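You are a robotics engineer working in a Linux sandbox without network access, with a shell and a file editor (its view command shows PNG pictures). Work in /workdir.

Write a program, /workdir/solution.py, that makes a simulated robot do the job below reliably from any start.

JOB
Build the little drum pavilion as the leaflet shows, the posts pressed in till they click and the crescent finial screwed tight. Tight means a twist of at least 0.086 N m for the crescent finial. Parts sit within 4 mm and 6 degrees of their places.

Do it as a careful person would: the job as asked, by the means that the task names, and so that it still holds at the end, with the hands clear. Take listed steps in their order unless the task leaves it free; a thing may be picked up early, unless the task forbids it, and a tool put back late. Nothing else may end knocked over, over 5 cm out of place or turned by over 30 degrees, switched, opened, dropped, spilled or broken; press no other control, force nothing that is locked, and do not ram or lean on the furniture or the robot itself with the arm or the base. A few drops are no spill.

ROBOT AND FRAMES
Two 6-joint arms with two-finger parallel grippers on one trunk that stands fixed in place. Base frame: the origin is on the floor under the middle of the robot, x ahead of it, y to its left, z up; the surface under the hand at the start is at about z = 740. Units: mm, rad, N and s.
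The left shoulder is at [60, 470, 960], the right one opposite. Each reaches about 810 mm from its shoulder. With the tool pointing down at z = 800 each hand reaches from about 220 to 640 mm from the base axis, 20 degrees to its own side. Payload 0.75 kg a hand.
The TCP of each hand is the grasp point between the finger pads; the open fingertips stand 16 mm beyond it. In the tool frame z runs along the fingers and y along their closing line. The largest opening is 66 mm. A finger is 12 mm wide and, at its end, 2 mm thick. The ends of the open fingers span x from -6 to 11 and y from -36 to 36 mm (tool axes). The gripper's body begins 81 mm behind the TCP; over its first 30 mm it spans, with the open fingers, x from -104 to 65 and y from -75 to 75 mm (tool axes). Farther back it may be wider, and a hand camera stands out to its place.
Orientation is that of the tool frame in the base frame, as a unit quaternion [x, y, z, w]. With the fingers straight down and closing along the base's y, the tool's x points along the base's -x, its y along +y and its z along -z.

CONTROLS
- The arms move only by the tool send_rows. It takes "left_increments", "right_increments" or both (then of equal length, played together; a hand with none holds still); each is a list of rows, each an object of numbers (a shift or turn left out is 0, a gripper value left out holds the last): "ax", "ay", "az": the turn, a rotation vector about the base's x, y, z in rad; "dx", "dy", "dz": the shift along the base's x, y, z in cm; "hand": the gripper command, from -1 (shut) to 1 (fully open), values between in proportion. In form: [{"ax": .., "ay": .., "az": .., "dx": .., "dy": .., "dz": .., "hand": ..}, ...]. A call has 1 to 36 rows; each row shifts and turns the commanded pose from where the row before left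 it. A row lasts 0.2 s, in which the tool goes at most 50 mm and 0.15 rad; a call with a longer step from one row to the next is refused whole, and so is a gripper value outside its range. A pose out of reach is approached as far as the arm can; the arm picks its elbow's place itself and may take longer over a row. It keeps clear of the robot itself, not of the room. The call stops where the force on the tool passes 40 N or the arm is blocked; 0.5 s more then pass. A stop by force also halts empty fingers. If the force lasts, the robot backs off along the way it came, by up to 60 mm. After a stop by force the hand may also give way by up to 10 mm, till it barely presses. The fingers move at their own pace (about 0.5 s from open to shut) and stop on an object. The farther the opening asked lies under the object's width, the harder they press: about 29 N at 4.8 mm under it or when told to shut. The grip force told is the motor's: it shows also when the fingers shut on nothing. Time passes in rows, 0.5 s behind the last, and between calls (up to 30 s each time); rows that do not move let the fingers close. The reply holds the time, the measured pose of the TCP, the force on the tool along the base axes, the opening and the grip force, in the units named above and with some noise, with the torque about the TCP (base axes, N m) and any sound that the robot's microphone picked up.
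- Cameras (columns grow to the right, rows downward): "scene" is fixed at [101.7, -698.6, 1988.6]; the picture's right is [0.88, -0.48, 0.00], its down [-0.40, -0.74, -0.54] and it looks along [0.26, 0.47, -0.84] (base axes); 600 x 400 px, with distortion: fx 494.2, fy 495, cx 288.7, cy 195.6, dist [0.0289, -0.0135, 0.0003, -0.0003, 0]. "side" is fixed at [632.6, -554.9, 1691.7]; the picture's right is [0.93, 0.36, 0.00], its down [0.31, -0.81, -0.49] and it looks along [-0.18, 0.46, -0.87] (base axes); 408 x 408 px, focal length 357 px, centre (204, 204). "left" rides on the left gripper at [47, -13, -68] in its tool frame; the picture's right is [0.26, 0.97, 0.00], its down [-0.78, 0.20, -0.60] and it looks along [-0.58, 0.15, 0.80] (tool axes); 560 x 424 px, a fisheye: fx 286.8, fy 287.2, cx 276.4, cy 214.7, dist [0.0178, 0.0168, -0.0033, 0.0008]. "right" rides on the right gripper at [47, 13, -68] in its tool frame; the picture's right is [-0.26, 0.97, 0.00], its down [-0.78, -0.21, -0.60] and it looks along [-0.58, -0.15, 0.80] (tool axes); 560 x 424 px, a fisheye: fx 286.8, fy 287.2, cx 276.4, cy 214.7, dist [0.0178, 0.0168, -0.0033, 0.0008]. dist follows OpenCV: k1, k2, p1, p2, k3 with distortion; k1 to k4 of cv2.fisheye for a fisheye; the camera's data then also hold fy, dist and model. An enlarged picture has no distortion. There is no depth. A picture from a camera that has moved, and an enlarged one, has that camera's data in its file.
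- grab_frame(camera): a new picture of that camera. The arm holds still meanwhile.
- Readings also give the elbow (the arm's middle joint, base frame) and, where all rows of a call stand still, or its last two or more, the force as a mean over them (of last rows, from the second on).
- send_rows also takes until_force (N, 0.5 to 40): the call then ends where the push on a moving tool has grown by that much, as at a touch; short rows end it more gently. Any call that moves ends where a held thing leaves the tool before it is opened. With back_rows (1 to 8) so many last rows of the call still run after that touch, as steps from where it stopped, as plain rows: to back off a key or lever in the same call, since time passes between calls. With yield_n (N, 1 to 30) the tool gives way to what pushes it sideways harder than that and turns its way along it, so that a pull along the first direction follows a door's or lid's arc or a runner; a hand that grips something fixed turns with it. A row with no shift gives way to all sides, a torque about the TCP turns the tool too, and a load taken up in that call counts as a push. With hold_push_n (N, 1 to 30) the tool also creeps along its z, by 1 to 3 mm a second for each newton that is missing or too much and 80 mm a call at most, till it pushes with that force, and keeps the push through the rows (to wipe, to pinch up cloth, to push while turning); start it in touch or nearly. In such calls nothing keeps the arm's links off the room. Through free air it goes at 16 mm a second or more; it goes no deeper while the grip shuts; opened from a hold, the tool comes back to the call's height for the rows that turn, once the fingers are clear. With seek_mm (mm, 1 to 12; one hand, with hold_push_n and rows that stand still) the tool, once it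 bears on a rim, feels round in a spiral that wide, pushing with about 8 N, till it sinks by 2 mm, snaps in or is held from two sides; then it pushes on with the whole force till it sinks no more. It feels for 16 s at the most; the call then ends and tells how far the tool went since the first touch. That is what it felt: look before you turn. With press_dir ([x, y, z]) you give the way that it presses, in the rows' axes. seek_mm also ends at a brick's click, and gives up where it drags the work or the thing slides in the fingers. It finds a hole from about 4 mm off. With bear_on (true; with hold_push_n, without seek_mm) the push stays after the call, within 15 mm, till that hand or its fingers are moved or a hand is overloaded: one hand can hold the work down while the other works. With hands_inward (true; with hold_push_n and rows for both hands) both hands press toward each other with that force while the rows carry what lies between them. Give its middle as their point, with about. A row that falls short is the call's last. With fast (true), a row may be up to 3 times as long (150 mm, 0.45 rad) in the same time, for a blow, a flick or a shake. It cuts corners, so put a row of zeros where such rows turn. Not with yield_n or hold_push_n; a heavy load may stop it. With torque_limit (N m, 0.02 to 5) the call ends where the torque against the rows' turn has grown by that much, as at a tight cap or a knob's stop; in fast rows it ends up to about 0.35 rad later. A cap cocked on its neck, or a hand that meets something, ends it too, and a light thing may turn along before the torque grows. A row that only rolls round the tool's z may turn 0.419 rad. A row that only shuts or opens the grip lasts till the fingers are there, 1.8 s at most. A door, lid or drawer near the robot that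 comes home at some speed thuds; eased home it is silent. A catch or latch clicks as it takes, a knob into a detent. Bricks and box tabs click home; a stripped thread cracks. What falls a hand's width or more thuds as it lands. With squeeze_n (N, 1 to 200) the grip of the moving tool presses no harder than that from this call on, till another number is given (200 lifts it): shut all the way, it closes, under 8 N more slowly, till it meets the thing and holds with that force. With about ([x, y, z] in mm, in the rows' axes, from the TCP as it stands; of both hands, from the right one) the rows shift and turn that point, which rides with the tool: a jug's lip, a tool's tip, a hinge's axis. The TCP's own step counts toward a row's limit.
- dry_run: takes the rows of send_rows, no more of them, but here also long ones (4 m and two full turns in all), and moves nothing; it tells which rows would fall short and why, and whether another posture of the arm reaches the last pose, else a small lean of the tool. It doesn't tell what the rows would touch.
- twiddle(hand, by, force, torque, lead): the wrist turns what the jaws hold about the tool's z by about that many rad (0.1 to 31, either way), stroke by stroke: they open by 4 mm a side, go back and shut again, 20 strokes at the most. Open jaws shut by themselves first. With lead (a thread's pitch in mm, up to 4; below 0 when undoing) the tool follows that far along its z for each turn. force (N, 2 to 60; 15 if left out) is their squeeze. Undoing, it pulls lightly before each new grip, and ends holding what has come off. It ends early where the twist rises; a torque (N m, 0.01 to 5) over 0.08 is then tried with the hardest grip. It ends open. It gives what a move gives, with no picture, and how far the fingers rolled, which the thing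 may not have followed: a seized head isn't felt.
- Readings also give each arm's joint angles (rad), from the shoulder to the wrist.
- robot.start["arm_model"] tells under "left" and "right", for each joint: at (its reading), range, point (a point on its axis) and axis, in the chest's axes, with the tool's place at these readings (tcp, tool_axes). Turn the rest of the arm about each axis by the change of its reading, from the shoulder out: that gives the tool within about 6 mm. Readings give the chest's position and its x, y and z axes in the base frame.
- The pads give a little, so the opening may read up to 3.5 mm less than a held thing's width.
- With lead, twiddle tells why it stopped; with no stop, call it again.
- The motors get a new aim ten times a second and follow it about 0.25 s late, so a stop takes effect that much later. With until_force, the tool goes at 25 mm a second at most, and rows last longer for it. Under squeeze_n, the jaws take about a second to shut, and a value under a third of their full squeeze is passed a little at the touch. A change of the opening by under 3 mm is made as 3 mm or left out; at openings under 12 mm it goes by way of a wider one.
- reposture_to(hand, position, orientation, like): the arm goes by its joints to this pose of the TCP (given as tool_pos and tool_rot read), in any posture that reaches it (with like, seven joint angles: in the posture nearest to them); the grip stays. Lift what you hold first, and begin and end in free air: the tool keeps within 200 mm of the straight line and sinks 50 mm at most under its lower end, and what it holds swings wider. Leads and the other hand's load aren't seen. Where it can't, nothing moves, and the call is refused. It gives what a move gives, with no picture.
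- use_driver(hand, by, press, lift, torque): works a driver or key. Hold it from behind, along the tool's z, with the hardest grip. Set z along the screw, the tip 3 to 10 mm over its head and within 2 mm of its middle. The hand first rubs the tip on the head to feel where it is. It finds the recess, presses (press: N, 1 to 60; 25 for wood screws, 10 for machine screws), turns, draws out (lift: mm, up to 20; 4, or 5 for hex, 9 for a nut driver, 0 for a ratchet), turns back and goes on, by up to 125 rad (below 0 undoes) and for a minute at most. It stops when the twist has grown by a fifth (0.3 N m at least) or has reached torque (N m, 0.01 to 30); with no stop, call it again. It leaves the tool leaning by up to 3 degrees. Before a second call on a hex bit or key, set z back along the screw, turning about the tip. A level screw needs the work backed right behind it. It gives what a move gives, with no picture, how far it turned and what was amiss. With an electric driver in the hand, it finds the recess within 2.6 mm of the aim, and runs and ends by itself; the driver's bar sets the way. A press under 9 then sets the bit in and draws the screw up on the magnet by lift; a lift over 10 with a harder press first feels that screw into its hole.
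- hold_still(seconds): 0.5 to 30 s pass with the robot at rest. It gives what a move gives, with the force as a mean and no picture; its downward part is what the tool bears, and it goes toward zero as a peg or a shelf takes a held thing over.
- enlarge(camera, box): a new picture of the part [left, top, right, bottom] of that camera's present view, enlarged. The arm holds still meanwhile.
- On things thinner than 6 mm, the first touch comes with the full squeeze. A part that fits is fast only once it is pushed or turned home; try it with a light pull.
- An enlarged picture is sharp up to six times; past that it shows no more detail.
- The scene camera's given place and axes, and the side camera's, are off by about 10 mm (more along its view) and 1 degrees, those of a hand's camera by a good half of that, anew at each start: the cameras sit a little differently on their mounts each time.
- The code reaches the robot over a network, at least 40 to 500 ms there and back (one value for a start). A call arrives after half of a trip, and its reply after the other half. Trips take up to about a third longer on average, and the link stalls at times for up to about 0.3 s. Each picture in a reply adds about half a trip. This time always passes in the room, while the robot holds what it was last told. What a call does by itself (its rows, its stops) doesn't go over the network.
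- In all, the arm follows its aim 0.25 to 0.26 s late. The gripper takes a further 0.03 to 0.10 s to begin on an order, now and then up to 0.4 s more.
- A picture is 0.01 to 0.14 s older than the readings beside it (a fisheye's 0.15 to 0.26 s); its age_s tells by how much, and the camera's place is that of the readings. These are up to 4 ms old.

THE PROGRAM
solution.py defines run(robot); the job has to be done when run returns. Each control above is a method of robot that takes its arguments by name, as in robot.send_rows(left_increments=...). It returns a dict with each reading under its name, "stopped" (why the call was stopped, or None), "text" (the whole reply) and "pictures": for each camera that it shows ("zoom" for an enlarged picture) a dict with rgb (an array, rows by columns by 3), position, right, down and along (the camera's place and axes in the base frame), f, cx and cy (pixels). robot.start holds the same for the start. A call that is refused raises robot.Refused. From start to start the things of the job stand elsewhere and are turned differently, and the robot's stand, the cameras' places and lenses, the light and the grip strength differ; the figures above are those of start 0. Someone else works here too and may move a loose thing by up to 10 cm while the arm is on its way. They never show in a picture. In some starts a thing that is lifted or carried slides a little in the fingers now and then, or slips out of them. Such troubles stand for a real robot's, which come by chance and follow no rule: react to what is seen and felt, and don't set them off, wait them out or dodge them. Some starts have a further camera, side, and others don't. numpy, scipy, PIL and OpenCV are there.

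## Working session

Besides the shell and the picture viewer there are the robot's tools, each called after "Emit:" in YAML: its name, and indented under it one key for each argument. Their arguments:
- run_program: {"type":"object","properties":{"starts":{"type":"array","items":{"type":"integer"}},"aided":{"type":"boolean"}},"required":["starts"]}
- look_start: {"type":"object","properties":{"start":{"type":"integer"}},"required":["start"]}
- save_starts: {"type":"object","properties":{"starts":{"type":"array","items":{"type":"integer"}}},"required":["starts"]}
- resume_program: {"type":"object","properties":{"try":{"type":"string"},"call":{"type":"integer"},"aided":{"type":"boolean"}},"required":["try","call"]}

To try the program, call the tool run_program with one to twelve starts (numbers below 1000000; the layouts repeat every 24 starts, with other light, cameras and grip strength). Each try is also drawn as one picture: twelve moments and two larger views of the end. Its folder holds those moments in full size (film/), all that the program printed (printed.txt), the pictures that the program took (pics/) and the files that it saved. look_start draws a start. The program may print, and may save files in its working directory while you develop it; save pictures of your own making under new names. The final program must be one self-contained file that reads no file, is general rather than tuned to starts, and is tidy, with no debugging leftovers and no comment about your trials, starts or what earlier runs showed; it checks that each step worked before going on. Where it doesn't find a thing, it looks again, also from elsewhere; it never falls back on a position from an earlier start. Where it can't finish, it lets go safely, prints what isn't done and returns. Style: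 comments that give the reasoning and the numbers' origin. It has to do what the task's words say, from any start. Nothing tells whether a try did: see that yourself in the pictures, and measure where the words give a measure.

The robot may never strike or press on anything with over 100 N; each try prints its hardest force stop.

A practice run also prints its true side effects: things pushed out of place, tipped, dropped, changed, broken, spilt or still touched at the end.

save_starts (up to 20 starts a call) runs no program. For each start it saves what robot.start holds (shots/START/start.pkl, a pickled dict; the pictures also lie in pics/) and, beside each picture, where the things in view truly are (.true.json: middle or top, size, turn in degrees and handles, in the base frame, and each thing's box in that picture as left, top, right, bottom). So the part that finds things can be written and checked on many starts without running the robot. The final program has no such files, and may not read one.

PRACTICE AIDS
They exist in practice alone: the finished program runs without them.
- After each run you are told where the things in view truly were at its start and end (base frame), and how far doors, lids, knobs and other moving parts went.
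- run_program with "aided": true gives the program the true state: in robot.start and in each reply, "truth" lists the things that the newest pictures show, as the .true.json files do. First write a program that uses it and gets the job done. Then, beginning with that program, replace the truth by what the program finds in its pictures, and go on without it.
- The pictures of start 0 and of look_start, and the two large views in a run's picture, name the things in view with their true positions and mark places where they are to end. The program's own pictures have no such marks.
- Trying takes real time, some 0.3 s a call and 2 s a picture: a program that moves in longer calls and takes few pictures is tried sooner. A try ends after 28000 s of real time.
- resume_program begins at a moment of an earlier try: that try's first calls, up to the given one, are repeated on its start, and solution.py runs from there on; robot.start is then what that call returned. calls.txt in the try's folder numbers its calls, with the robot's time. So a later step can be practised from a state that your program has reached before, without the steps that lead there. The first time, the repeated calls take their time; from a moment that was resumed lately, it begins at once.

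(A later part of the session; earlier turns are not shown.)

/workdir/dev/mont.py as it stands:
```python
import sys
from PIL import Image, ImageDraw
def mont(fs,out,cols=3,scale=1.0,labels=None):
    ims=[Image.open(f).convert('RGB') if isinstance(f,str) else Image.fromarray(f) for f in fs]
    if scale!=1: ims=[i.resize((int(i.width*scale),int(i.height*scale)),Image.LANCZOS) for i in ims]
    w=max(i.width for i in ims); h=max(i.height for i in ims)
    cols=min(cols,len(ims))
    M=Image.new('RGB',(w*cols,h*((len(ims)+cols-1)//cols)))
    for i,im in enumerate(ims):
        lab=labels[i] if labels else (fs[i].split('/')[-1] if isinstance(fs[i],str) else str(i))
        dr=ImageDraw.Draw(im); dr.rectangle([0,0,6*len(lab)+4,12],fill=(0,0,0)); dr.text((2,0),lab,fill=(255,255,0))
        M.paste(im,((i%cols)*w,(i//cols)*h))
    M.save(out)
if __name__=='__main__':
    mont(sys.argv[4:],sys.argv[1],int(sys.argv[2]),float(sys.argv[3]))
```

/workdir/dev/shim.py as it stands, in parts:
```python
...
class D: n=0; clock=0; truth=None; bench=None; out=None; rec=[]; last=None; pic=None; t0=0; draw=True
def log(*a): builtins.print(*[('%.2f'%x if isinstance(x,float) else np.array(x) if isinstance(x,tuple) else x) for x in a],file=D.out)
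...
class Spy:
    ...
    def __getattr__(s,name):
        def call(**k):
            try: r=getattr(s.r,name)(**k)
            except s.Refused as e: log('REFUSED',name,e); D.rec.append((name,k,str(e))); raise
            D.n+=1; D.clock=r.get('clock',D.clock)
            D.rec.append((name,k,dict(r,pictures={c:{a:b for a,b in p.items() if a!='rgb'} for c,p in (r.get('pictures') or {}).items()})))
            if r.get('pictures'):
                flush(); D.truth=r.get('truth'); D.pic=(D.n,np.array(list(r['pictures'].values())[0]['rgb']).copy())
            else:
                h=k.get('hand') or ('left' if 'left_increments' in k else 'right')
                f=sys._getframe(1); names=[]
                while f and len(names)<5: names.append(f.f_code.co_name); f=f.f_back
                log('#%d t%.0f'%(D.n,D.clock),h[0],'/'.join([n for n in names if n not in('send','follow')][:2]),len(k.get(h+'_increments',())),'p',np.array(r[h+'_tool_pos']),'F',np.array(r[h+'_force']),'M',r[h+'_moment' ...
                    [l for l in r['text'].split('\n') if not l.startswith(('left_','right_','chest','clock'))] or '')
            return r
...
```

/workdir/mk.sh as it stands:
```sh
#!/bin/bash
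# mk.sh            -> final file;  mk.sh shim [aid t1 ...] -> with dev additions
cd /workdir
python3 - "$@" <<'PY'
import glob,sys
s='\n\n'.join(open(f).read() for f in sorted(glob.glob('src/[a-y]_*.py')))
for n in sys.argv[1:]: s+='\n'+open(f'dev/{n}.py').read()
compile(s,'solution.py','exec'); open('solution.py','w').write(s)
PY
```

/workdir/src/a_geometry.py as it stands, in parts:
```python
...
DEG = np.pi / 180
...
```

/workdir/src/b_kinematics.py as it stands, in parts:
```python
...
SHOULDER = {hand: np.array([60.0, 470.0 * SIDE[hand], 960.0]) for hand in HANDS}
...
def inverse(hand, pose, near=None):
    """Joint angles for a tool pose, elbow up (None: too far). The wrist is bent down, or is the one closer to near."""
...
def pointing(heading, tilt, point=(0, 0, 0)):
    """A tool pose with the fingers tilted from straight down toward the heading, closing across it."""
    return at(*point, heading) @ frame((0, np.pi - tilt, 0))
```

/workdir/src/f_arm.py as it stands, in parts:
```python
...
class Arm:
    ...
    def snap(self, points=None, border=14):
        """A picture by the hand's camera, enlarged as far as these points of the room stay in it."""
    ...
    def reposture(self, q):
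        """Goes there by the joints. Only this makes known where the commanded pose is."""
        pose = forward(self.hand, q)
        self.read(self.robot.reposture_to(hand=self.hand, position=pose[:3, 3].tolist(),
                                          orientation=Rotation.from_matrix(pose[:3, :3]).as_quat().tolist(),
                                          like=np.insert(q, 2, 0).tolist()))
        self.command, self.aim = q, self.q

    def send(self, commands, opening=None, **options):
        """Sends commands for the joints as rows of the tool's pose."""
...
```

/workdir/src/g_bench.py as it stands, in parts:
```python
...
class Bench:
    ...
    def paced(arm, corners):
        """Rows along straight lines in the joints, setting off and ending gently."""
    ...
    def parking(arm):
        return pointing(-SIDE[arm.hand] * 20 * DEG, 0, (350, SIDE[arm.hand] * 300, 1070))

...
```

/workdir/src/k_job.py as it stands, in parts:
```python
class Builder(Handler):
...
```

View /workdir/tmp/a.png

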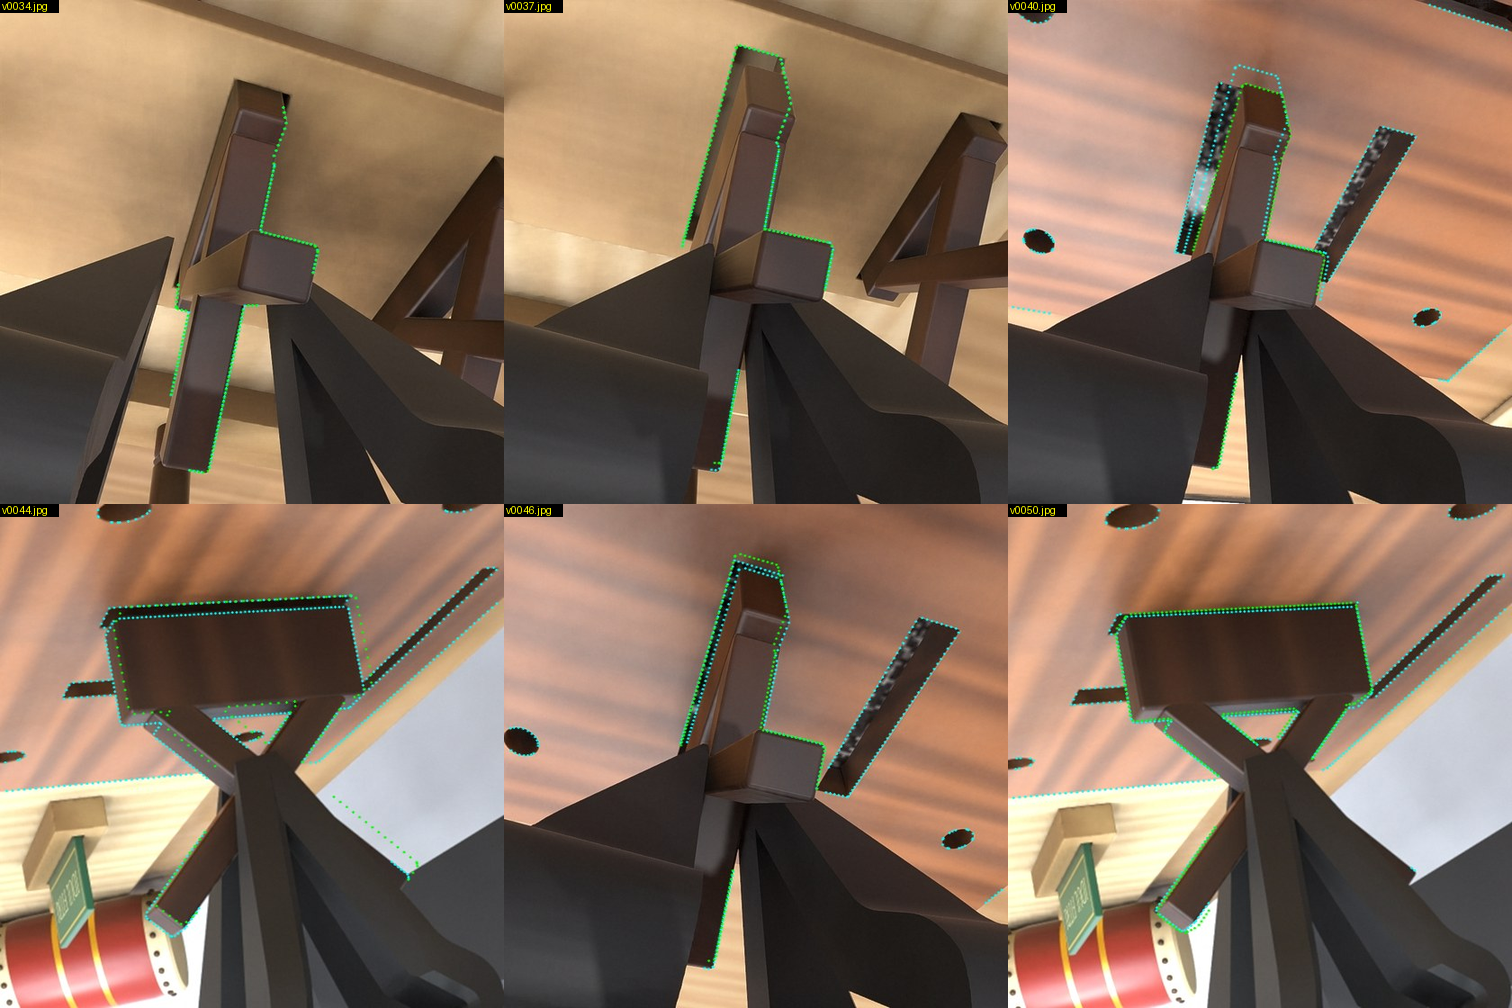

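```bash
cd /workdir && sed -i "s/'chest','clock'))\] or ''/'chest','clock','left joints allow','right joints allow'))] or ''/" dev/shim.py && cat > dev/t2.py <<'EOF'
def trial(robot):
    b=Builder(robot); R=[]
    for arm in b.arms: arm.reposture(inverse(arm.hand,b.parking(arm)))
    arm=b.arms[0]; D.draw=False
    def rec(tag,pic=True):
        qr=arm.q.copy()
        if pic: arm.snap()
        R.append((tag,arm.command.copy(),qr,arm.q.copy()))
    for r,z,t in((380,900,0),(500,920,15),(600,900,20),(680,900,35),(560,1010,20)):
        q=inverse('left',pointing(-.75,t*DEG,SHOULDER['left']*(1,1,0)+(r*np.cos(.95),-r*np.sin(.95),z)))
        arm.send(b.paced(arm,[arm.command,q]))
        for s in(np.ones(6),-np.ones(6),np.array([1,1,-1,1,-1,1]),-np.array([1,1,-1,1,-1,1])):
            arm.send([q-s*k for k in(.025,.05,.05,.05,.03,.02,.012,.006,0,0)]); rec('r%d %s'%(r,''.join('-+'[int(k>0)] for k in s)))
        if r==600:
            s=np.array([1,1,-1,1,-1,1])
            for i in range(4): arm.send([q-s*k*np.array([.4,1,.6,.4,.4,.4]) for k in(.06,.06,.06,.03,.02,.012,.006,0,0)]); rec('rep')
            arm.send([q]*10); rec('wait')
            for k in(1,2,3,5): arm.send([q+s*k/1000]*2); rec('fwd%d'%k)
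            for k in(2,-2,-6,-10,-16,-22,-28,-32,-36,-40,-44): arm.send([q+s*k/1000]*2); rec('back%d'%k)
    for tag,c,qr,q in R: log('R',tag.ljust(12),' '.join('%5.1f'%x for x in (q-c)*1e3),'|',' '.join('%4.1f'%x for x in (qr-q)*1e3),'|',' '.join('%5.1f'%x for x in (q*1e3)%100))
EOF
./mk.sh shim aid t2
```

```text
(no output)
```

Emit:
run_program:
  starts: [8,2,9,1]
  aided: true

```text
start 8: the program ran to its end; ended at 120 s after 87 calls; force stops 0; side effects: none; picture: runs/010_start8/film.png
truly, at the start (base frame, mm): drum stand base middle [390.0, -5.0, 753.0], turned -18.0 degrees; drum cradle middle [465.0, 387.0, 783.0], turned -89.0 degrees; drum cradle middle [466.0, 327.0, 783.0], turned -89.0 degrees; little drum middle [316.0, 403.0, 774.0], turned 23.0 degrees; front plaque middle [351.0, 239.0, 768.0], turned -89.0 degrees; drum beater middle [468.0, 262.0, 785.0], turned -89.0 degrees; drum beater middle [469.0, 212.0, 785.0], turned -89.0 degrees; roof beam middle [303.0, -277.0, 754.0], turned -89.0 degrees; roof beam middle [355.0, -276.0, 754.0], turned -89.0 degrees; little roof middle [518.0, -273.0, 794.0], turned -89.0 degrees; little dome middle [418.0, -236.0, 761.0], turned 6.0 degrees; dark post middle [562.0, 394.0, 819.0], turned -89.0 degrees; dark post middle [564.0, 339.0, 819.0], turned -89.0 degrees; dark post middle [565.0, 284.0, 819.0], turned -89.0 degrees; dark post middle [566.0, 229.0, 819.0], turned -89.0 degrees; crescent finial middle [404.0, -297.0, 765.0], turned 45.0 degrees
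truly, at the end (base frame, mm): drum stand base middle [390.0, -5.0, 753.0], turned -18.0 degrees; drum cradle middle [465.0, 387.0, 783.0], turned -89.0 degrees; drum cradle middle [466.0, 327.0, 783.0], turned -89.0 degrees; little drum middle [316.0, 403.0, 774.0], turned 23.0 degrees; front plaque middle [351.0, 239.0, 768.0], turned -89.0 degrees; drum beater middle [468.0, 262.0, 785.0], turned -89.0 degrees; drum beater middle [469.0, 212.0, 785.0], turned -89.0 degrees; roof beam middle [303.0, -277.0, 754.0], turned -89.0 degrees; roof beam middle [355.0, -276.0, 754.0], turned -89.0 degrees; little roof middle [518.0, -273.0, 794.0], turned -89.0 degrees; little dome middle [418.0, -236.0, 761.0], turned 6.0 degrees; dark post middle [562.0, 394.0, 819.0], turned -89.0 degrees; dark post middle [564.0, 339.0, 819.0], turned -89.0 degrees; dark post middle [565.0, 284.0, 819.0], turned -89.0 degrees; dark post middle [566.0, 229.0, 819.0], turned -89.0 degrees; crescent finial middle [404.0, -297.0, 765.0], turned 45.0 degrees

start 2: the program ran to its end; ended at 113 s after 87 calls; force stops 0; side effects: none; picture: runs/010_start2/film.png
truly, at the start (base frame, mm): drum stand base middle [443.0, 46.0, 753.0], turned -11.0 degrees; drum cradle middle [485.0, 380.0, 783.0], turned -94.0 degrees; drum cradle middle [481.0, 320.0, 783.0], turned -94.0 degrees; little drum middle [371.0, 362.0, 774.0], turned -94.0 degrees; front plaque middle [359.0, 243.0, 768.0], turned -94.0 degrees; drum beater middle [477.0, 255.0, 785.0], turned -94.0 degrees; drum beater middle [474.0, 205.0, 785.0], turned -94.0 degrees; roof beam middle [353.0, -217.0, 754.0], turned -107.0 degrees; roof beam middle [399.0, -249.0, 754.0], turned -94.0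 degrees; little roof middle [562.0, -260.0, 794.0], turned -94.0 degrees; little dome middle [455.0, -202.0, 761.0], turned -94.0 degrees; dark post middle [583.0, 379.0, 819.0], turned -94.0 degrees; dark post middle [579.0, 324.0, 819.0], turned -94.0 degrees; dark post middle [576.0, 269.0, 819.0], turned -94.0 degrees; dark post middle [572.0, 214.0, 819.0], turned -94.0 degrees; crescent finial middle [448.0, -302.0, 765.0], turned 86.0 degrees
truly, at the end (base frame, mm): drum stand base middle [443.0, 46.0, 753.0], turned -11.0 degrees; drum cradle middle [485.0, 380.0, 783.0], turned -94.0 degrees; drum cradle middle [481.0, 320.0, 783.0], turned -94.0 degrees; little drum middle [371.0, 362.0, 774.0], turned -94.0 degrees; front plaque middle [359.0, 243.0, 768.0], turned -94.0 degrees; drum beater middle [477.0, 255.0, 785.0], turned -94.0 degrees; drum beater middle [474.0, 205.0, 785.0], turned -94.0 degrees; roof beam middle [353.0, -217.0, 754.0], turned -107.0 degrees; roof beam middle [399.0, -249.0, 754.0], turned -94.0 degrees; little roof middle [562.0, -260.0, 794.0], turned -94.0 degrees; little dome middle [455.0, -202.0, 761.0], turned -94.0 degrees; dark post middle [583.0, 379.0, 819.0], turned -94.0 degrees; dark post middle [579.0, 324.0, 819.0], turned -94.0 degrees; dark post middle [576.0, 269.0, 819.0], turned -94.0 degrees; dark post middle [572.0, 214.0, 819.0], turned -94.0 degrees; crescent finial middle [448.0, -302.0, 765.0], turned 86.0 degrees

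start 9: the program ran to its end; ended at 109 s after 87 calls; force stops 0; side effects: none; picture: runs/010_start9/film.png
truly, at the start (base frame, mm): drum stand base middle [488.0, -42.0, 753.0], turned -91.0 degrees; drum cradle middle [530.0, 340.0, 783.0], turned -87.0 degrees; drum cradle middle [533.0, 280.0, 783.0], turned -87.0 degrees; little drum middle [419.0, 309.0, 774.0], turned -87.0 degrees; front plaque middle [420.0, 189.0, 768.0], turned -87.0 degrees; drum beater middle [536.0, 215.0, 785.0], turned -87.0 degrees; drum beater middle [539.0, 165.0, 785.0], turned -87.0 degrees; roof beam middle [355.0, -251.0, 754.0], turned 94.0 degrees; roof beam middle [404.0, -335.0, 754.0], turned -88.0 degrees; little roof middle [567.0, -331.0, 794.0], turned -88.0 degrees; little dome middle [449.0, -220.0, 761.0], turned -47.0 degrees; dark post middle [627.0, 350.0, 819.0], turned -87.0 degrees; dark post middle [630.0, 295.0, 819.0], turned -87.0 degrees; dark post middle [633.0, 240.0, 819.0], turned -87.0 degrees; dark post middle [635.0, 185.0, 819.0], turned -87.0 degrees; crescent finial middle [458.0, -348.0, 765.0], turned -13.0 degrees
truly, at the end (base frame, mm): drum stand base middle [488.0, -42.0, 753.0], turned -91.0 degrees; drum cradle middle [530.0, 340.0, 783.0], turned -87.0 degrees; drum cradle middle [533.0, 280.0, 783.0], turned -87.0 degrees; little drum middle [419.0, 309.0, 774.0], turned -87.0 degrees; front plaque middle [420.0, 189.0, 768.0], turned -87.0 degrees; drum beater middle [536.0, 215.0, 785.0], turned -87.0 degrees; drum beater middle [539.0, 165.0, 785.0], turned -87.0 degrees; roof beam middle [355.0, -251.0, 754.0], turned 94.0 degrees; roof beam middle [404.0, -335.0, 754.0], turned -88.0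 degrees; little roof middle [567.0, -331.0, 794.0], turned -88.0 degrees; little dome middle [449.0, -220.0, 761.0], turned -47.0 degrees; dark post middle [627.0, 350.0, 819.0], turned -87.0 degrees; dark post middle [630.0, 295.0, 819.0], turned -87.0 degrees; dark post middle [633.0, 240.0, 819.0], turned -87.0 degrees; dark post middle [635.0, 185.0, 819.0], turned -87.0 degrees; crescent finial middle [458.0, -348.0, 765.0], turned -13.0 degrees

start 1: the program ran to its end; ended at 111 s after 87 calls; force stops 0; side effects: none; picture: runs/010_start1/film.png
truly, at the start (base frame, mm): drum stand base middle [527.0, 86.0, 753.0], turned 8.0 degrees; drum cradle middle [587.0, 484.0, 783.0], turned -90.0 degrees; drum cradle middle [587.0, 424.0, 783.0], turned -90.0 degrees; little drum middle [428.0, 468.0, 774.0], turned -106.0 degrees; front plaque middle [469.0, 339.0, 768.0], turned -90.0 degrees; drum beater middle [587.0, 359.0, 785.0], turned -90.0 degrees; drum beater middle [586.0, 309.0, 785.0], turned -90.0 degrees; roof beam middle [428.0, -195.0, 754.0], turned -91.0 degrees; roof beam middle [480.0, -196.0, 754.0], turned -91.0 degrees; little roof middle [619.0, -303.0, 794.0], turned -89.0 degrees; little dome middle [554.0, -81.0, 761.0], turned -95.0 degrees; dark post middle [685.0, 488.0, 819.0], turned -90.0 degrees; dark post middle [684.0, 433.0, 819.0], turned -90.0 degrees; dark post middle [684.0, 378.0, 819.0], turned -90.0 degrees; dark post middle [684.0, 323.0, 819.0], turned -90.0 degrees; crescent finial middle [528.0, -201.0, 765.0], turned 166.0 degrees
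truly, at the end (base frame, mm): drum stand base middle [527.0, 86.0, 753.0], turned 8.0 degrees; drum cradle middle [587.0, 484.0, 783.0], turned -90.0 degrees; drum cradle middle [587.0, 424.0, 783.0], turned -90.0 degrees; little drum middle [428.0, 468.0, 774.0], turned -106.0 degrees; front plaque middle [469.0, 339.0, 768.0], turned -90.0 degrees; drum beater middle [587.0, 359.0, 785.0], turned -90.0 degrees; drum beater middle [586.0, 309.0, 785.0], turned -90.0 degrees; roof beam middle [428.0, -195.0, 754.0], turned -91.0 degrees; roof beam middle [480.0, -196.0, 754.0], turned -91.0 degrees; little roof middle [619.0, -303.0, 794.0], turned -89.0 degrees; little dome middle [554.0, -81.0, 761.0], turned -95.0 degrees; dark post middle [685.0, 488.0, 819.0], turned -90.0 degrees; dark post middle [684.0, 433.0, 819.0], turned -90.0 degrees; dark post middle [684.0, 378.0, 819.0], turned -90.0 degrees; dark post middle [684.0, 323.0, 819.0], turned -90.0 degrees; crescent finial middle [528.0, -201.0, 765.0], turned 166.0 degrees
```

```bash
cd /workdir && grep -h "^R " runs/010_start8/out.txt; paste <(grep -h "^R " runs/010_start2/out.txt | cut -c1-52) <(grep -h "^R " runs/010_start9/out.txt | cut -c15-52) <(grep -h "^R " runs/010_start1/out.txt | cut -c15-52) | grep -v "back\|fwd"; grep real runs/010*/out.txt
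```

```text
R r380 ++++++    2.5   0.3   9.1  -6.7 -10.8   4.9 | -3.5  0.4 -4.9 -0.3  3.3 -2.9 |  52.5  94.6  82.9  93.3  62.7   4.9
R r380 ------    1.5  28.6  14.7   5.5   2.1   1.7 | -2.5  0.1 -3.6 -0.5  4.4 -0.7 |  51.5  22.9  88.6   5.5  75.6   1.7
R r380 ++-+-+    1.2   2.5  16.9  -6.6   0.5  -1.6 | -2.2  0.3 -3.8 -0.4  5.0 -1.4 |  51.2  96.7  90.8  93.4  74.0  98.4
R r380 --+-+-    5.1  27.5   3.5   4.6  -8.2   5.8 | -2.1  0.3 -4.4  0.4  4.7 -1.8 |  55.1  21.7  77.4   4.6  65.3   5.8
R r500 ++++++   -1.3   4.3   6.9  -1.6  -3.7   0.4 | -1.6  0.6 -4.6  1.2  4.4 -2.5 |  71.6  88.4  43.6  28.8  62.6  55.5
R r500 ------    5.6  32.2  17.7   2.1   0.7   4.9 | -1.5  0.6 -4.4 -0.5  5.0 -2.0 |  78.5  16.4  54.4  32.5  67.0  60.0
R r500 ++-+-+    0.8   6.1  16.7  -2.9   2.4   2.9 | -1.6  0.7 -3.4  0.5  5.3 -1.0 |  73.6  90.3  53.4  27.5  68.7  58.0
R r500 --+-+-    0.6  32.6   8.7   8.5 -10.9  -6.5 | -1.5  0.2 -4.4  0.1  4.6 -0.6 |  73.5  16.8  45.4  38.9  55.4  48.6
R r600 ++++++   -2.9   3.1  10.2  -1.2  -7.2  -7.6 | -2.6  1.0 -6.0 -0.1  5.5 -1.5 |  72.6   8.0  85.0   9.1  15.5  51.5
R r600 ------    1.8  35.6  19.3   2.6  -1.6   0.4 | -1.2  3.6 -5.2  1.1  6.9 -1.5 |  77.2  40.4  94.2  12.9  21.1  59.5
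R r600 ++-+-+   -1.2   4.6  20.4   0.1  -1.1  -2.8 | -2.3  0.5 -6.3  0.6  6.3 -1.3 |  74.3   9.5  95.3  10.4  21.7  56.3
R r600 --+-+-    3.8  40.2   2.0   4.5  -4.3   2.2 | -2.3  1.9 -6.9 -0.8  6.5 -1.3 |  79.3  45.1  76.9  14.8  18.5  61.3
R rep           -0.8   3.8  21.2  -3.7  -3.0   1.8 | -0.7  1.4 -5.1  0.4  5.2 -0.9 |  74.7   8.6  96.1   6.6  19.8  60.9
R rep           -2.1   3.0  24.0  -0.4  -6.5  -3.2 | -1.3  2.1 -5.9  1.1  6.8 -0.9 |  73.3   7.9  98.9   9.9  16.2  55.9
R rep           -0.2   5.4  20.9  -9.4  -2.8   5.4 | -1.2 -0.2 -2.7  1.1  5.1 -2.5 |  75.2  10.2  95.7   0.9  19.9  64.5
R rep           -1.0   1.9  28.0  -3.4  -5.9  -2.5 | -0.5  2.2 -6.8  0.1  6.2 -1.6 |  74.5   6.8   2.8   6.9  16.8  56.6
R wait          -0.6   2.8  26.0  -3.3  -6.5  -2.4 | -0.8  1.3 -6.8 -0.0  4.7 -1.7 |  74.8   7.7   0.8   7.0  16.3  56.7
R fwd1          -0.8   5.3  20.9  -5.1  -5.0  -1.7 | -1.7  0.8 -5.8  0.8  4.2 -1.4 |  75.7  11.2  94.8   6.2  16.8  58.4
R fwd2          -0.8   9.8  15.1  -5.6  -3.6  -1.6 | -0.6  0.3 -5.9  0.3  5.8 -1.5 |  76.6  16.7  87.9   6.7  17.2  59.5
R fwd3          -2.0   9.9  12.8   6.0  -1.5  -3.5 | -0.4  1.2 -5.7  0.7  6.7 -0.6 |  76.4  17.8  84.7  19.3  18.3  58.6
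R fwd5          -2.2  12.3  10.6   3.5   1.2  -4.7 | -1.2  0.8 -5.4  1.2  6.0 -1.4 |  78.2  22.2  80.4  18.8  19.0  59.4
R back2          0.7  15.7   7.2   6.7  -2.3  -1.9 | -1.2  1.4 -5.0  1.0  6.5 -2.2 |  78.2  22.6  80.0  19.0  18.5  59.2
R back-2         2.1  20.4   3.6  10.7  -4.1  -0.6 | -1.6  0.8 -5.4  1.0  5.3 -1.5 |  75.6  23.2  80.4  19.0  20.7  56.5
R back-6         3.6  23.6   0.9   5.3   0.5   2.7 | -1.1  1.5 -4.7 -0.6  5.8 -0.8 |  73.1  22.5  81.7   9.6  29.2  55.8
R back-10        2.6  27.3   5.6   6.6  -3.0   1.0 | -1.1  1.8 -4.5  0.1  5.2 -2.1 |  68.1  22.2  90.5   6.9  29.8  50.1
R back-16        4.4  33.2   4.7   2.6  -4.8   4.5 | -0.9  0.9 -4.5  0.1  4.1 -1.6 |  63.9  22.1  95.5  96.9  33.9  47.6
R back-22        3.5  39.2   2.6   7.9  -1.5   2.1 | -2.0  0.9 -5.4  0.8  3.8 -2.2 |  57.0  22.1  99.4  96.2  43.2  39.2
R back-28        3.9  41.6   1.0   1.3  -1.4   3.2 | -2.3  0.6 -5.8  1.4  4.7 -2.3 |  51.3  18.4   3.8  83.6  49.3  34.3
R back-32        3.0  38.8   3.5   5.4  -5.6   2.8 | -0.5  2.3 -7.3  1.3  4.9 -0.9 |  46.5  11.7  10.3  83.7  49.1  29.9
R back-36        1.9  40.3   3.8   5.9  -7.7   3.3 | -0.4  2.9 -7.6  0.8  6.9 -1.4 |  41.4   9.1  14.6  80.2  51.1  26.4
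R back-40        1.9  39.8   3.8   6.1  -6.6   3.5 | -2.3  0.3 -4.6 -0.4  4.8 -0.6 |  37.3   4.7  18.6  76.4  56.2  22.6
R back-44        3.1  37.4   6.5   7.0  -5.1   4.2 | -0.5  3.8 -10.3  0.7  6.3 -1.3 |  34.5  98.2  25.3  73.3  61.7  19.3
R r680 ++++++    1.8  11.2   0.5  -1.7  -0.4  -1.5 | -0.9  2.3 -7.3  0.8  5.2 -1.1 |  91.9   1.7  10.3  16.2  51.8  17.1
R r680 ------    5.1  47.8   9.5   7.1   5.7   1.2 | -2.2  2.6 -7.4  0.1  6.1 -1.8 |  95.2  38.4  19.4  24.9  57.9  19.8
R r680 ++-+-+   -1.4  11.7  11.2   1.6   2.5  -4.2 | -0.7 -0.3 -4.0  0.6  5.3 -2.4 |  88.7   2.3  21.0  19.4  54.7  14.4
R r680 --+-+-    2.3  42.4   7.1   9.9  -5.6  -3.7 | -1.4  2.0 -6.9  1.3  5.4 -2.8 |  92.4  33.0  16.9  27.7  46.6  14.8
R r560 ++++++   -1.1   5.7   5.8  -1.4  -3.7  -3.2 | -2.4  2.4 -9.6 -0.7  6.5 -2.2 |  76.4  93.6  86.6  16.7  29.5  38.2
R r560 ------    1.4  35.2  17.6   8.5  -3.8  -1.9 | -1.9  1.9 -7.4  0.4  6.7 -2.5 |  78.9  23.1  98.4  26.6  29.3  39.5
R r560 ++-+-+   -0.2  12.5   6.1  -3.2  12.5   1.2 | -1.3  2.6 -6.9  1.0  5.3 -1.6 |  77.3   0.4  86.9  15.0  45.7  42.6
R r560 --+-+-    3.8  38.9   0.5   4.6  -3.0   1.2 | -0.3  2.2 -8.3  0.2  5.8  0.4 |  81.3  26.8  81.3  22.8  30.2  42.6
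R r380 ++++++   -3.3   4.2   2.9   0.9  -1.4  -5.1 |	  -3.4   0.6  10.7  -4.8  -8.0  -3.0 |	  -6.4   3.3   0.0   0.9  -2.6  -7.9 |
R r380 ------   -0.6  27.4  14.7   4.5   2.1  -6.3 |	   3.0  29.2   7.8  -0.4   7.7   5.5 |	   1.1  28.8  13.4   3.5   2.5   1.5 |
R r380 ++-+-+   -2.9   5.2  11.7  -3.0   5.4  -7.5 |	  -3.6   3.5  16.8  -0.5  -1.3  -2.1 |	  -2.8  11.0   7.8  -3.8   7.5  -5.8 |
R r380 --+-+-   -0.5  25.4   4.9   2.9  -6.0  -3.9 |	   2.4  24.0   4.8   3.1  -9.6   2.2 |	  -0.4  28.4  -0.6   5.6  -8.0  -1.9 |
R r500 ++++++   -2.6   2.5   7.4   1.8  -3.9  -6.2 |	  -1.0   2.6   8.0  -5.0  -6.2   3.5 |	  -4.0   9.1   1.2   1.5  -7.1  -6.3 |
R r500 ------    0.0  29.6  19.1   4.8  -1.6   0.1 |	   1.5  31.4  14.9   1.4   2.0   1.7 |	  -0.5  31.1  17.3   5.0   0.1  -1.4 |
R r500 ++-+-+   -3.4   6.3  12.9  -4.0   1.3  -7.1 |	  -6.5   4.2  15.8   1.5  -0.9  -6.2 |	  -3.8   6.5  15.3  -2.1   7.9  -3.0 |
R r500 --+-+-    0.4  32.5   5.4   3.2  -6.6  -1.9 |	  -1.3  30.0   6.7   5.6  -5.4  -6.5 |	   0.1  37.1  -3.2   7.9  -7.4   0.8 |
R r600 ++++++   -5.5   2.5  12.7   0.6 -11.5 -10.9 |	  -4.6   5.7   7.9   3.7  -6.0  -9.8 |	  -5.1  10.1  -0.4   1.9  -2.0  -7.5 |
R r600 ------    0.6  41.4   9.2   3.5   4.2   0.1 |	   2.5  36.2  13.8  -1.4  -0.9   0.4 |	  -0.3  35.0  19.4   3.5  -3.7  -0.7 |
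R r600 ++-+-+   -3.4   7.1  14.5   1.7   2.8  -7.9 |	  -4.5   6.9  17.1  -1.8   1.2  -4.3 |	  -1.2   7.5  17.4   1.8   0.4  -1.7 |
R r600 --+-+-   -1.1  35.4  13.6   5.0  -9.6  -2.4 |	   1.0  37.7   6.5   1.3  -7.1   1.6 |	  -1.4  39.7   3.4   6.1  -2.5  -2.2 |
R rep           -1.4   5.6  17.9  -5.1  -0.5   1.8 |	  -3.9   5.1  20.8  -2.4  -0.7  -3.2 |	  -4.4   8.5  12.3   0.1   4.9  -3.0 |
R rep           -2.2   7.2  16.0  -1.5  -1.6  -4.4 |	  -1.6   1.9  27.9  -5.5  -5.6   1.9 |	  -3.4  11.2   8.4  -0.5   6.4  -4.9 |
R rep           -2.6  12.2   8.7  -1.6   3.2   0.2 |	  -4.0   8.3  14.7   1.2  -2.8  -7.7 |	  -4.3  12.0   8.4   1.4   6.6  -6.2 |
R rep           -2.2   7.5  15.0  -4.0   5.6   1.8 |	  -1.9  10.1  10.3  -3.7   5.8   2.7 |	  -1.9   8.2  15.9  -3.3   2.0  -0.1 |
R wait          -2.0   8.1  14.0  -3.9   4.8   1.7 |	  -1.6  10.9   9.3  -3.5   5.4   2.7 |	  -1.9   9.0  14.0  -3.0   1.6  -0.2 |
R r680 ++++++   -2.7   7.0   8.2   1.6  -3.6  -5.5 |	  -2.4   8.6  12.5  -1.1   0.0  -1.2 |	  -1.3  18.7 -11.3   3.3   6.2  -5.3 |
R r680 ------    0.3  43.7  14.1   2.1   2.5   2.7 |	  -0.9  37.1  19.7   5.3  -3.5  -6.9 |	  -0.8  50.8   0.7  11.6  11.3  -8.4 |
R r680 ++-+-+   -4.0   9.9  10.9   4.8  -1.2  -9.1 |	  -0.6   8.4  17.2  -5.0   2.9   2.0 |	  -3.5  11.2  11.8   5.8   5.0  -5.2 |
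R r680 --+-+-   -0.7  46.4   0.8   2.9  -1.4   0.4 |	   1.2  42.6   5.0   7.9  -0.9  -5.1 |	  -0.3  46.3  -3.7  10.7   0.6  -3.6 |
R r560 ++++++   -1.3   4.1   6.4  -4.0  -5.0  -0.5 |	  -3.6   7.2   3.4  -0.9  -1.3  -0.5 |	  -6.5  12.1   1.8   7.1  -0.6  -8.4 |
R r560 ------    0.7  36.7  16.6   2.4  -1.9   1.8 |	   0.5  36.0  16.0   6.1   3.4   0.0 |	   1.7  43.1  -0.4   4.1   6.2   0.9 |
R r560 ++-+-+   -4.4  11.2   8.7   0.4   7.0  -7.4 |	  -1.3   5.5  20.7  -0.8  -1.0  -0.3 |	  -1.9  13.1   4.9  -1.0  14.0   0.6 |
R r560 --+-+-   -1.4  36.1   6.7   8.8  -5.9  -3.7 |	  -1.1  35.2   7.8   7.8  -9.2  -3.3 |	  -0.5  42.5  -8.0   8.9   4.9  -2.7 |
runs/010_start1/out.txt:real 1798072313.70 133.73 cpu 1.73
runs/010_start2/out.txt:real 1798072317.86 135.44 cpu 1.57
runs/010_start8/out.txt:real 1798072321.06 136.82 cpu 1.55
runs/010_start9/out.txt:real 1798072316.31 131.77 cpu 1.68
```

```bash
cd /workdir && ls && wc -l src/* dev/* && cat mk.sh v.sh && cat src/a_geometry.py src/b_kinematics.py
```

```text
dev
mk.sh
pics
runs
shots
solution.py
src
start0
summ.py
tmp
v.sh
   174 src/a_geometry.py
    61 src/b_kinematics.py
   234 src/c_vision.py
    83 src/d_belief.py
   117 src/e_parts.py
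   154 src/f_arm.py
   174 src/g_bench.py
   139 src/h_handling.py
    60 src/k_job.py
    28 dev/a1.py
    29 dev/a10.py
     8 dev/a11.py
    23 dev/a2.py
    40 dev/a3.py
    22 dev/a4.py
    43 dev/a5.py
    10 dev/a6.py
    14 dev/a7.py
     5 dev/a8.py
     4 dev/a9.py
    10 dev/aid.py
    45 dev/base.py
    44 dev/cal.py
    27 dev/e1.py
    44 dev/e2.py
    26 dev/e3.py
    16 dev/e4.py
    51 dev/geo.py
    62 dev/lib0.py
    55 dev/lib1.py
    11 dev/m1.py
    18 dev/meas.py
    15 dev/mont.py
     6 dev/sel.py
    59 dev/shim.py
    24 dev/t1.py
    20 dev/t2.py
  1955 total
#!/bin/bash
# mk.sh            -> final file;  mk.sh shim [aid t1 ...] -> with dev additions
cd /workdir
python3 - "$@" <<'PY'
import glob,sys
s='\n\n'.join(open(f).read() for f in sorted(glob.glob('src/[a-y]_*.py')))
for n in sys.argv[1:]: s+='\n'+open(f'dev/{n}.py').read()
compile(s,'solution.py','exec'); open('solution.py','w').write(s)
PY
#!/bin/bash
# v.sh run cols scale n...
cd /workdir; r=$(ls -d runs/$1 runs/$1_* 2>/dev/null| head -1); c=$2; s=$3; shift 3
python3 dev/mont.py tmp/a.png $c $s $(for n in "$@"; do printf "$r/v%04d.jpg " $n; done)
from functools import cached_property, lru_cache
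from itertools import product

import cv2
import numpy as np
from scipy.spatial import ConvexHull
from scipy.spatial.transform import Rotation

# ---------------------------------------------------------------------------
# Poses and solids (mm and rad; a pose is a 4 x 4 matrix)
# ---------------------------------------------------------------------------
DEG = np.pi / 180
UP = np.array([0.0, 0.0, 1.0])
inv, norm = np.linalg.inv, np.linalg.norm


def frame(turn=(0, 0, 0), shift=(0, 0, 0)):
    pose = np.eye(4)
    pose[:3, :3] = cv2.Rodrigues(np.array(turn, float))[0]
    pose[:3, 3] = shift
    return pose


def at(x=0.0, y=0.0, z=0.0, yaw=0.0):
    return frame((0, 0, yaw), (x, y, z))


def nudge(step):
    """The pose for six numbers: a rotation vector and a shift."""
    return frame(step[:3], step[3:])


def six(pose):
    return np.r_[Rotation.from_matrix(pose[:3, :3]).as_rotvec(), pose[:3, 3]]


def apply(pose, points):
    return np.asarray(points, float) @ pose[:3, :3].T + pose[:3, 3]


def unit(v):
    return v / (norm(v, axis=-1, keepdims=True) + 1e-12)


def wrap(angle):
    return (angle + np.pi) % (2 * np.pi) - np.pi


def yaw_of(pose):
    return np.arctan2(pose[1, 0], pose[0, 0])


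def lean_of(pose):
    return np.arccos(np.clip(pose[2, 2], -1, 1))


def between(a, b, share):
    """The pose that share of the straight way from a to b."""
    pose = frame(six(b @ inv(a))[:3] * share) @ a
    pose[:3, 3] = a[:3, 3] + share * (b[:3, 3] - a[:3, 3])
    return pose


def spread(turn, shift):
    """A pose's covariance from standard deviations in degrees and mm."""
    return np.diag(np.r_[np.ones(3) * turn * DEG, np.ones(3) * shift] ** 2)


class Solid:
    """A convex body. Its tone tells how its outline differs from what lies behind it."""

    def __init__(self, points, tone=None):
        self.points, self.tone = np.array(points, float), tone
        hull = ConvexHull(self.points)
        self.planes = np.unique(hull.equations.round(5), axis=0)
        face, side = np.nonzero(hull.neighbors > np.arange(len(hull.neighbors))[:, None])
        normals = np.stack([hull.equations[face, :3], hull.equations[hull.neighbors[face, side], :3]], 1)
        ends = np.stack([hull.simplices[face, (side + 1) % 3], hull.simplices[face, (side + 2) % 3]], 1)
        bent = norm(normals[:, 0] - normals[:, 1], axis=1) > 1e-4
        self.edges, self.normals = self.points[ends[bent]], normals[bent]
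        self.middle = self.points.mean(0)
        self.radius = norm(self.points - self.middle, axis=1).max()

    def moved(self, pose):
        return Solid(apply(pose, self.points), self.tone)

    def outline(self, eye):
        """The edges between a face that the eye sees and one that it doesn't."""
        seen = np.einsum("ekj,ej->ek", self.normals, eye - self.edges[:, 0]) > 0
        return self.edges[seen[:, 0] != seen[:, 1]]

    def gap(self, points):
        """About how far each point lies outside (below 0: inside)."""
        return (points @ self.planes[:, :3].T + self.planes[:, 3]).max(-1)

    def entry(self, eye, points, margin):
        """Where the rays from the eye enter the swollen body (1 is at the point; inf: they miss)."""
        rate = (points - eye) @ self.planes[:, :3].T + 1e-12
        cut = (margin - self.planes[:, 3] - self.planes[:, :3] @ eye) / rate
        first = np.where(rate < 0, cut, -np.inf).max(1)
        last = np.where(rate > 0, cut, np.inf).min(1)
        return np.where((first < last) & (last > 0), first, np.inf)


class Rim:
    """A closed line on a flat face, such as the mouth of a hole, seen only from the face's side."""

    def __init__(self, points, tone, normal=UP):
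        points = np.array(points, float)
        self.edges = np.stack([points, np.roll(points, 1, 0)], 1)
        self.middle, self.tone, self.normal = points.mean(0), tone, np.array(normal, float)

    def outline(self, eye):
        return self.edges if unit(eye - self.middle) @ self.normal > 0.12 else self.edges[:0]


class Shape:
    def __init__(self, solids, rims=()):
        self.solids, self.rims = list(solids), list(rims)
        self.points = np.vstack([solid.points for solid in self.solids])
        self.middle = (self.points.min(0) + self.points.max(0)) / 2
        self.radius = norm(self.points - self.middle, axis=1).max()

    def gap(self, points):
        return np.min([solid.gap(points) for solid in self.solids], 0)

    @cached_property
    def corners(self):
        return thinned(self.points)

    @cached_property
    def cloud(self):
        """Points along all edges."""
        edges = np.vstack([solid.edges for solid in self.solids])
        return thinned(np.vstack([self.points] + [np.linspace(a, b, int(norm(b - a) / 4) + 2) for a, b in edges]))


def thinned(points):
    return points[np.unique(np.floor(points / 4), axis=0, return_index=True)[1]]


def clearance(shape, pose, obstacles, enough=30.0):
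    """The least distance to any (shape, pose). Convex bodies come closest at an edge or a corner."""
    back = inv(pose)
    for other, place in obstacles:
        local = back @ place
        if shape.gap(apply(local, other.middle)) - other.radius < enough:
            enough = min(enough, shape.gap(apply(local, other.cloud)).min(),
                         other.gap(apply(inv(local), shape.corners)).min())
    return enough


def rectangle(length, width, z, x=0.0, y=0.0):
    return [(x + a * length / 2, y + b * width / 2, z) for a, b in ((1, 1), (-1, 1), (-1, -1), (1, -1))]


def circle(radius, z, x=0.0, y=0.0, sides=24):
    angles = np.arange(sides) * 2 * np.pi / sides
    return [(x + radius * np.cos(a), y + radius * np.sin(a), z) for a in angles]


def block(length, width, foot, top, x=0.0, y=0.0, tone=None):
    return Solid(rectangle(length, width, foot, x, y) + rectangle(length, width, top, x, y), tone)


def bevelled(length, width, foot, top, tone, bevel=0.6):
    """A block with its edges broken."""
    rings = [rectangle(length - 2 * a, width - 2 * b, z) for a, b, c in bevel * (1 - np.eye(3)) for z in (foot + c, top - c)]
    return Solid(np.vstack(rings), tone)


def turned(profile, tone=None):
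    """A convex piece of lathe work from (radius, height) pairs."""
    return Solid([point for radius, z in profile for point in circle(radius, z)], tone)
# ---------------------------------------------------------------------------
# The arms' kinematics (lengths as in robot.start["arm_model"], less its locked third joint)
# ---------------------------------------------------------------------------
HANDS = ("left", "right")
SIDE = {"left": 1, "right": -1}
OTHER = {"left": "right", "right": "left"}
SHOULDER = {hand: np.array([60.0, 470.0 * SIDE[hand], 960.0]) for hand in HANDS}
CRANK, UPPER_ARM, FOREARM, WRIST = 59.55, 300.0, 300.0, 199.75
JOINT_LOW = np.array([-3.054, -1.815, 0.035, -3.054, -1.832, -3.054])
JOINT_HIGH = np.array([3.054, 1.221, 3.106, 3.054, 2.199, 3.054])
# Where a hand's camera is meant to sit in the tool frame.
MOUNT = {"left": frame((-0.5442, -0.4184, 1.2642), (47.4, -12.6, -67.9)),
         "right": frame((-0.4479, -0.5824, 1.7600), (47.4, 12.6, -67.9))}


def links(hand, q):
    """The frames of the six joints, and last the tool's."""
    side = SIDE[hand]
    frames = [frame((0, 0, -side * q[0]), SHOULDER[hand])]
    for turn, shift in (((0, q[1], 0), (0, 0, 0)), ((0, q[2] - np.pi / 2, 0), (CRANK, 0, UPPER_ARM)),
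                        ((-side * q[3], 0, 0), (FOREARM, 0, 0)), ((0, q[4], 0), (0, 0, 0)),
                        ((-side * q[5], 0, 0), (0, 0, 0)), ((0, np.pi / 2, 0), (WRIST, 0, 0))):
        frames.append(frames[-1] @ frame(turn, shift))
    return frames


def forward(hand, q):
    return links(hand, q)[-1]


def jacobian(hand, q):
    """The tool's turn (rows 0 to 2) and shift along the base's axes for each joint."""
    frames, side = links(hand, q), SIDE[hand]
    axes = np.array([sign * f[:3, k] for f, k, sign in zip(frames, (2, 1, 1, 0, 1, 0), (-side, 1, 1, -side, 1, -side))])
    return np.vstack([axes.T, np.cross(axes, [frames[-1][:3, 3] - f[:3, 3] for f in frames[:6]]).T])


def inverse(hand, pose, near=None):
    """Joint angles for a tool pose, elbow up (None: too far). The wrist is bent down, or is the one closer to near."""
    side = SIDE[hand]
    wrist = pose[:3, 3] - WRIST * pose[:3, 2] - SHOULDER[hand]
    upper, crank, span = np.hypot(CRANK, UPPER_ARM), np.arctan2(CRANK, UPPER_ARM), norm(wrist)
    if not 30 < span < upper + FOREARM:
        return None
    heading = np.arctan2(wrist[1], wrist[0])
    raised = np.arccos((upper ** 2 + span ** 2 - FOREARM ** 2) / (2 * upper * span))
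    shoulder = np.arccos(wrist[2] / span) - raised - crank
    elbow = np.pi - np.arccos((upper ** 2 + FOREARM ** 2 - span ** 2) / (2 * upper * FOREARM)) + crank
    forearm = frame((0, 0, heading)) @ frame((0, shoulder + elbow - np.pi / 2, 0))
    m = (inv(forearm) @ pose @ frame((0, -np.pi / 2, 0)))[:3, :3]
    q = np.array([-side * heading, shoulder, elbow, -side * np.arctan2(m[1, 0], -m[2, 0]),
                  np.arccos(np.clip(m[0, 0], -1, 1)), -side * np.arctan2(m[0, 1], m[0, 2])])
    if near is None:
        return q
    flipped = np.r_[q[:3], wrap(q[3] + np.pi), -q[4], wrap(q[5] + np.pi)]
    return min((q, flipped), key=lambda option: abs(option[3] - near[3]))


def pointing(heading, tilt, point=(0, 0, 0)):
    """A tool pose with the fingers tilted from straight down toward the heading, closing across it."""
    return at(*point, heading) @ frame((0, np.pi - tilt, 0))
```

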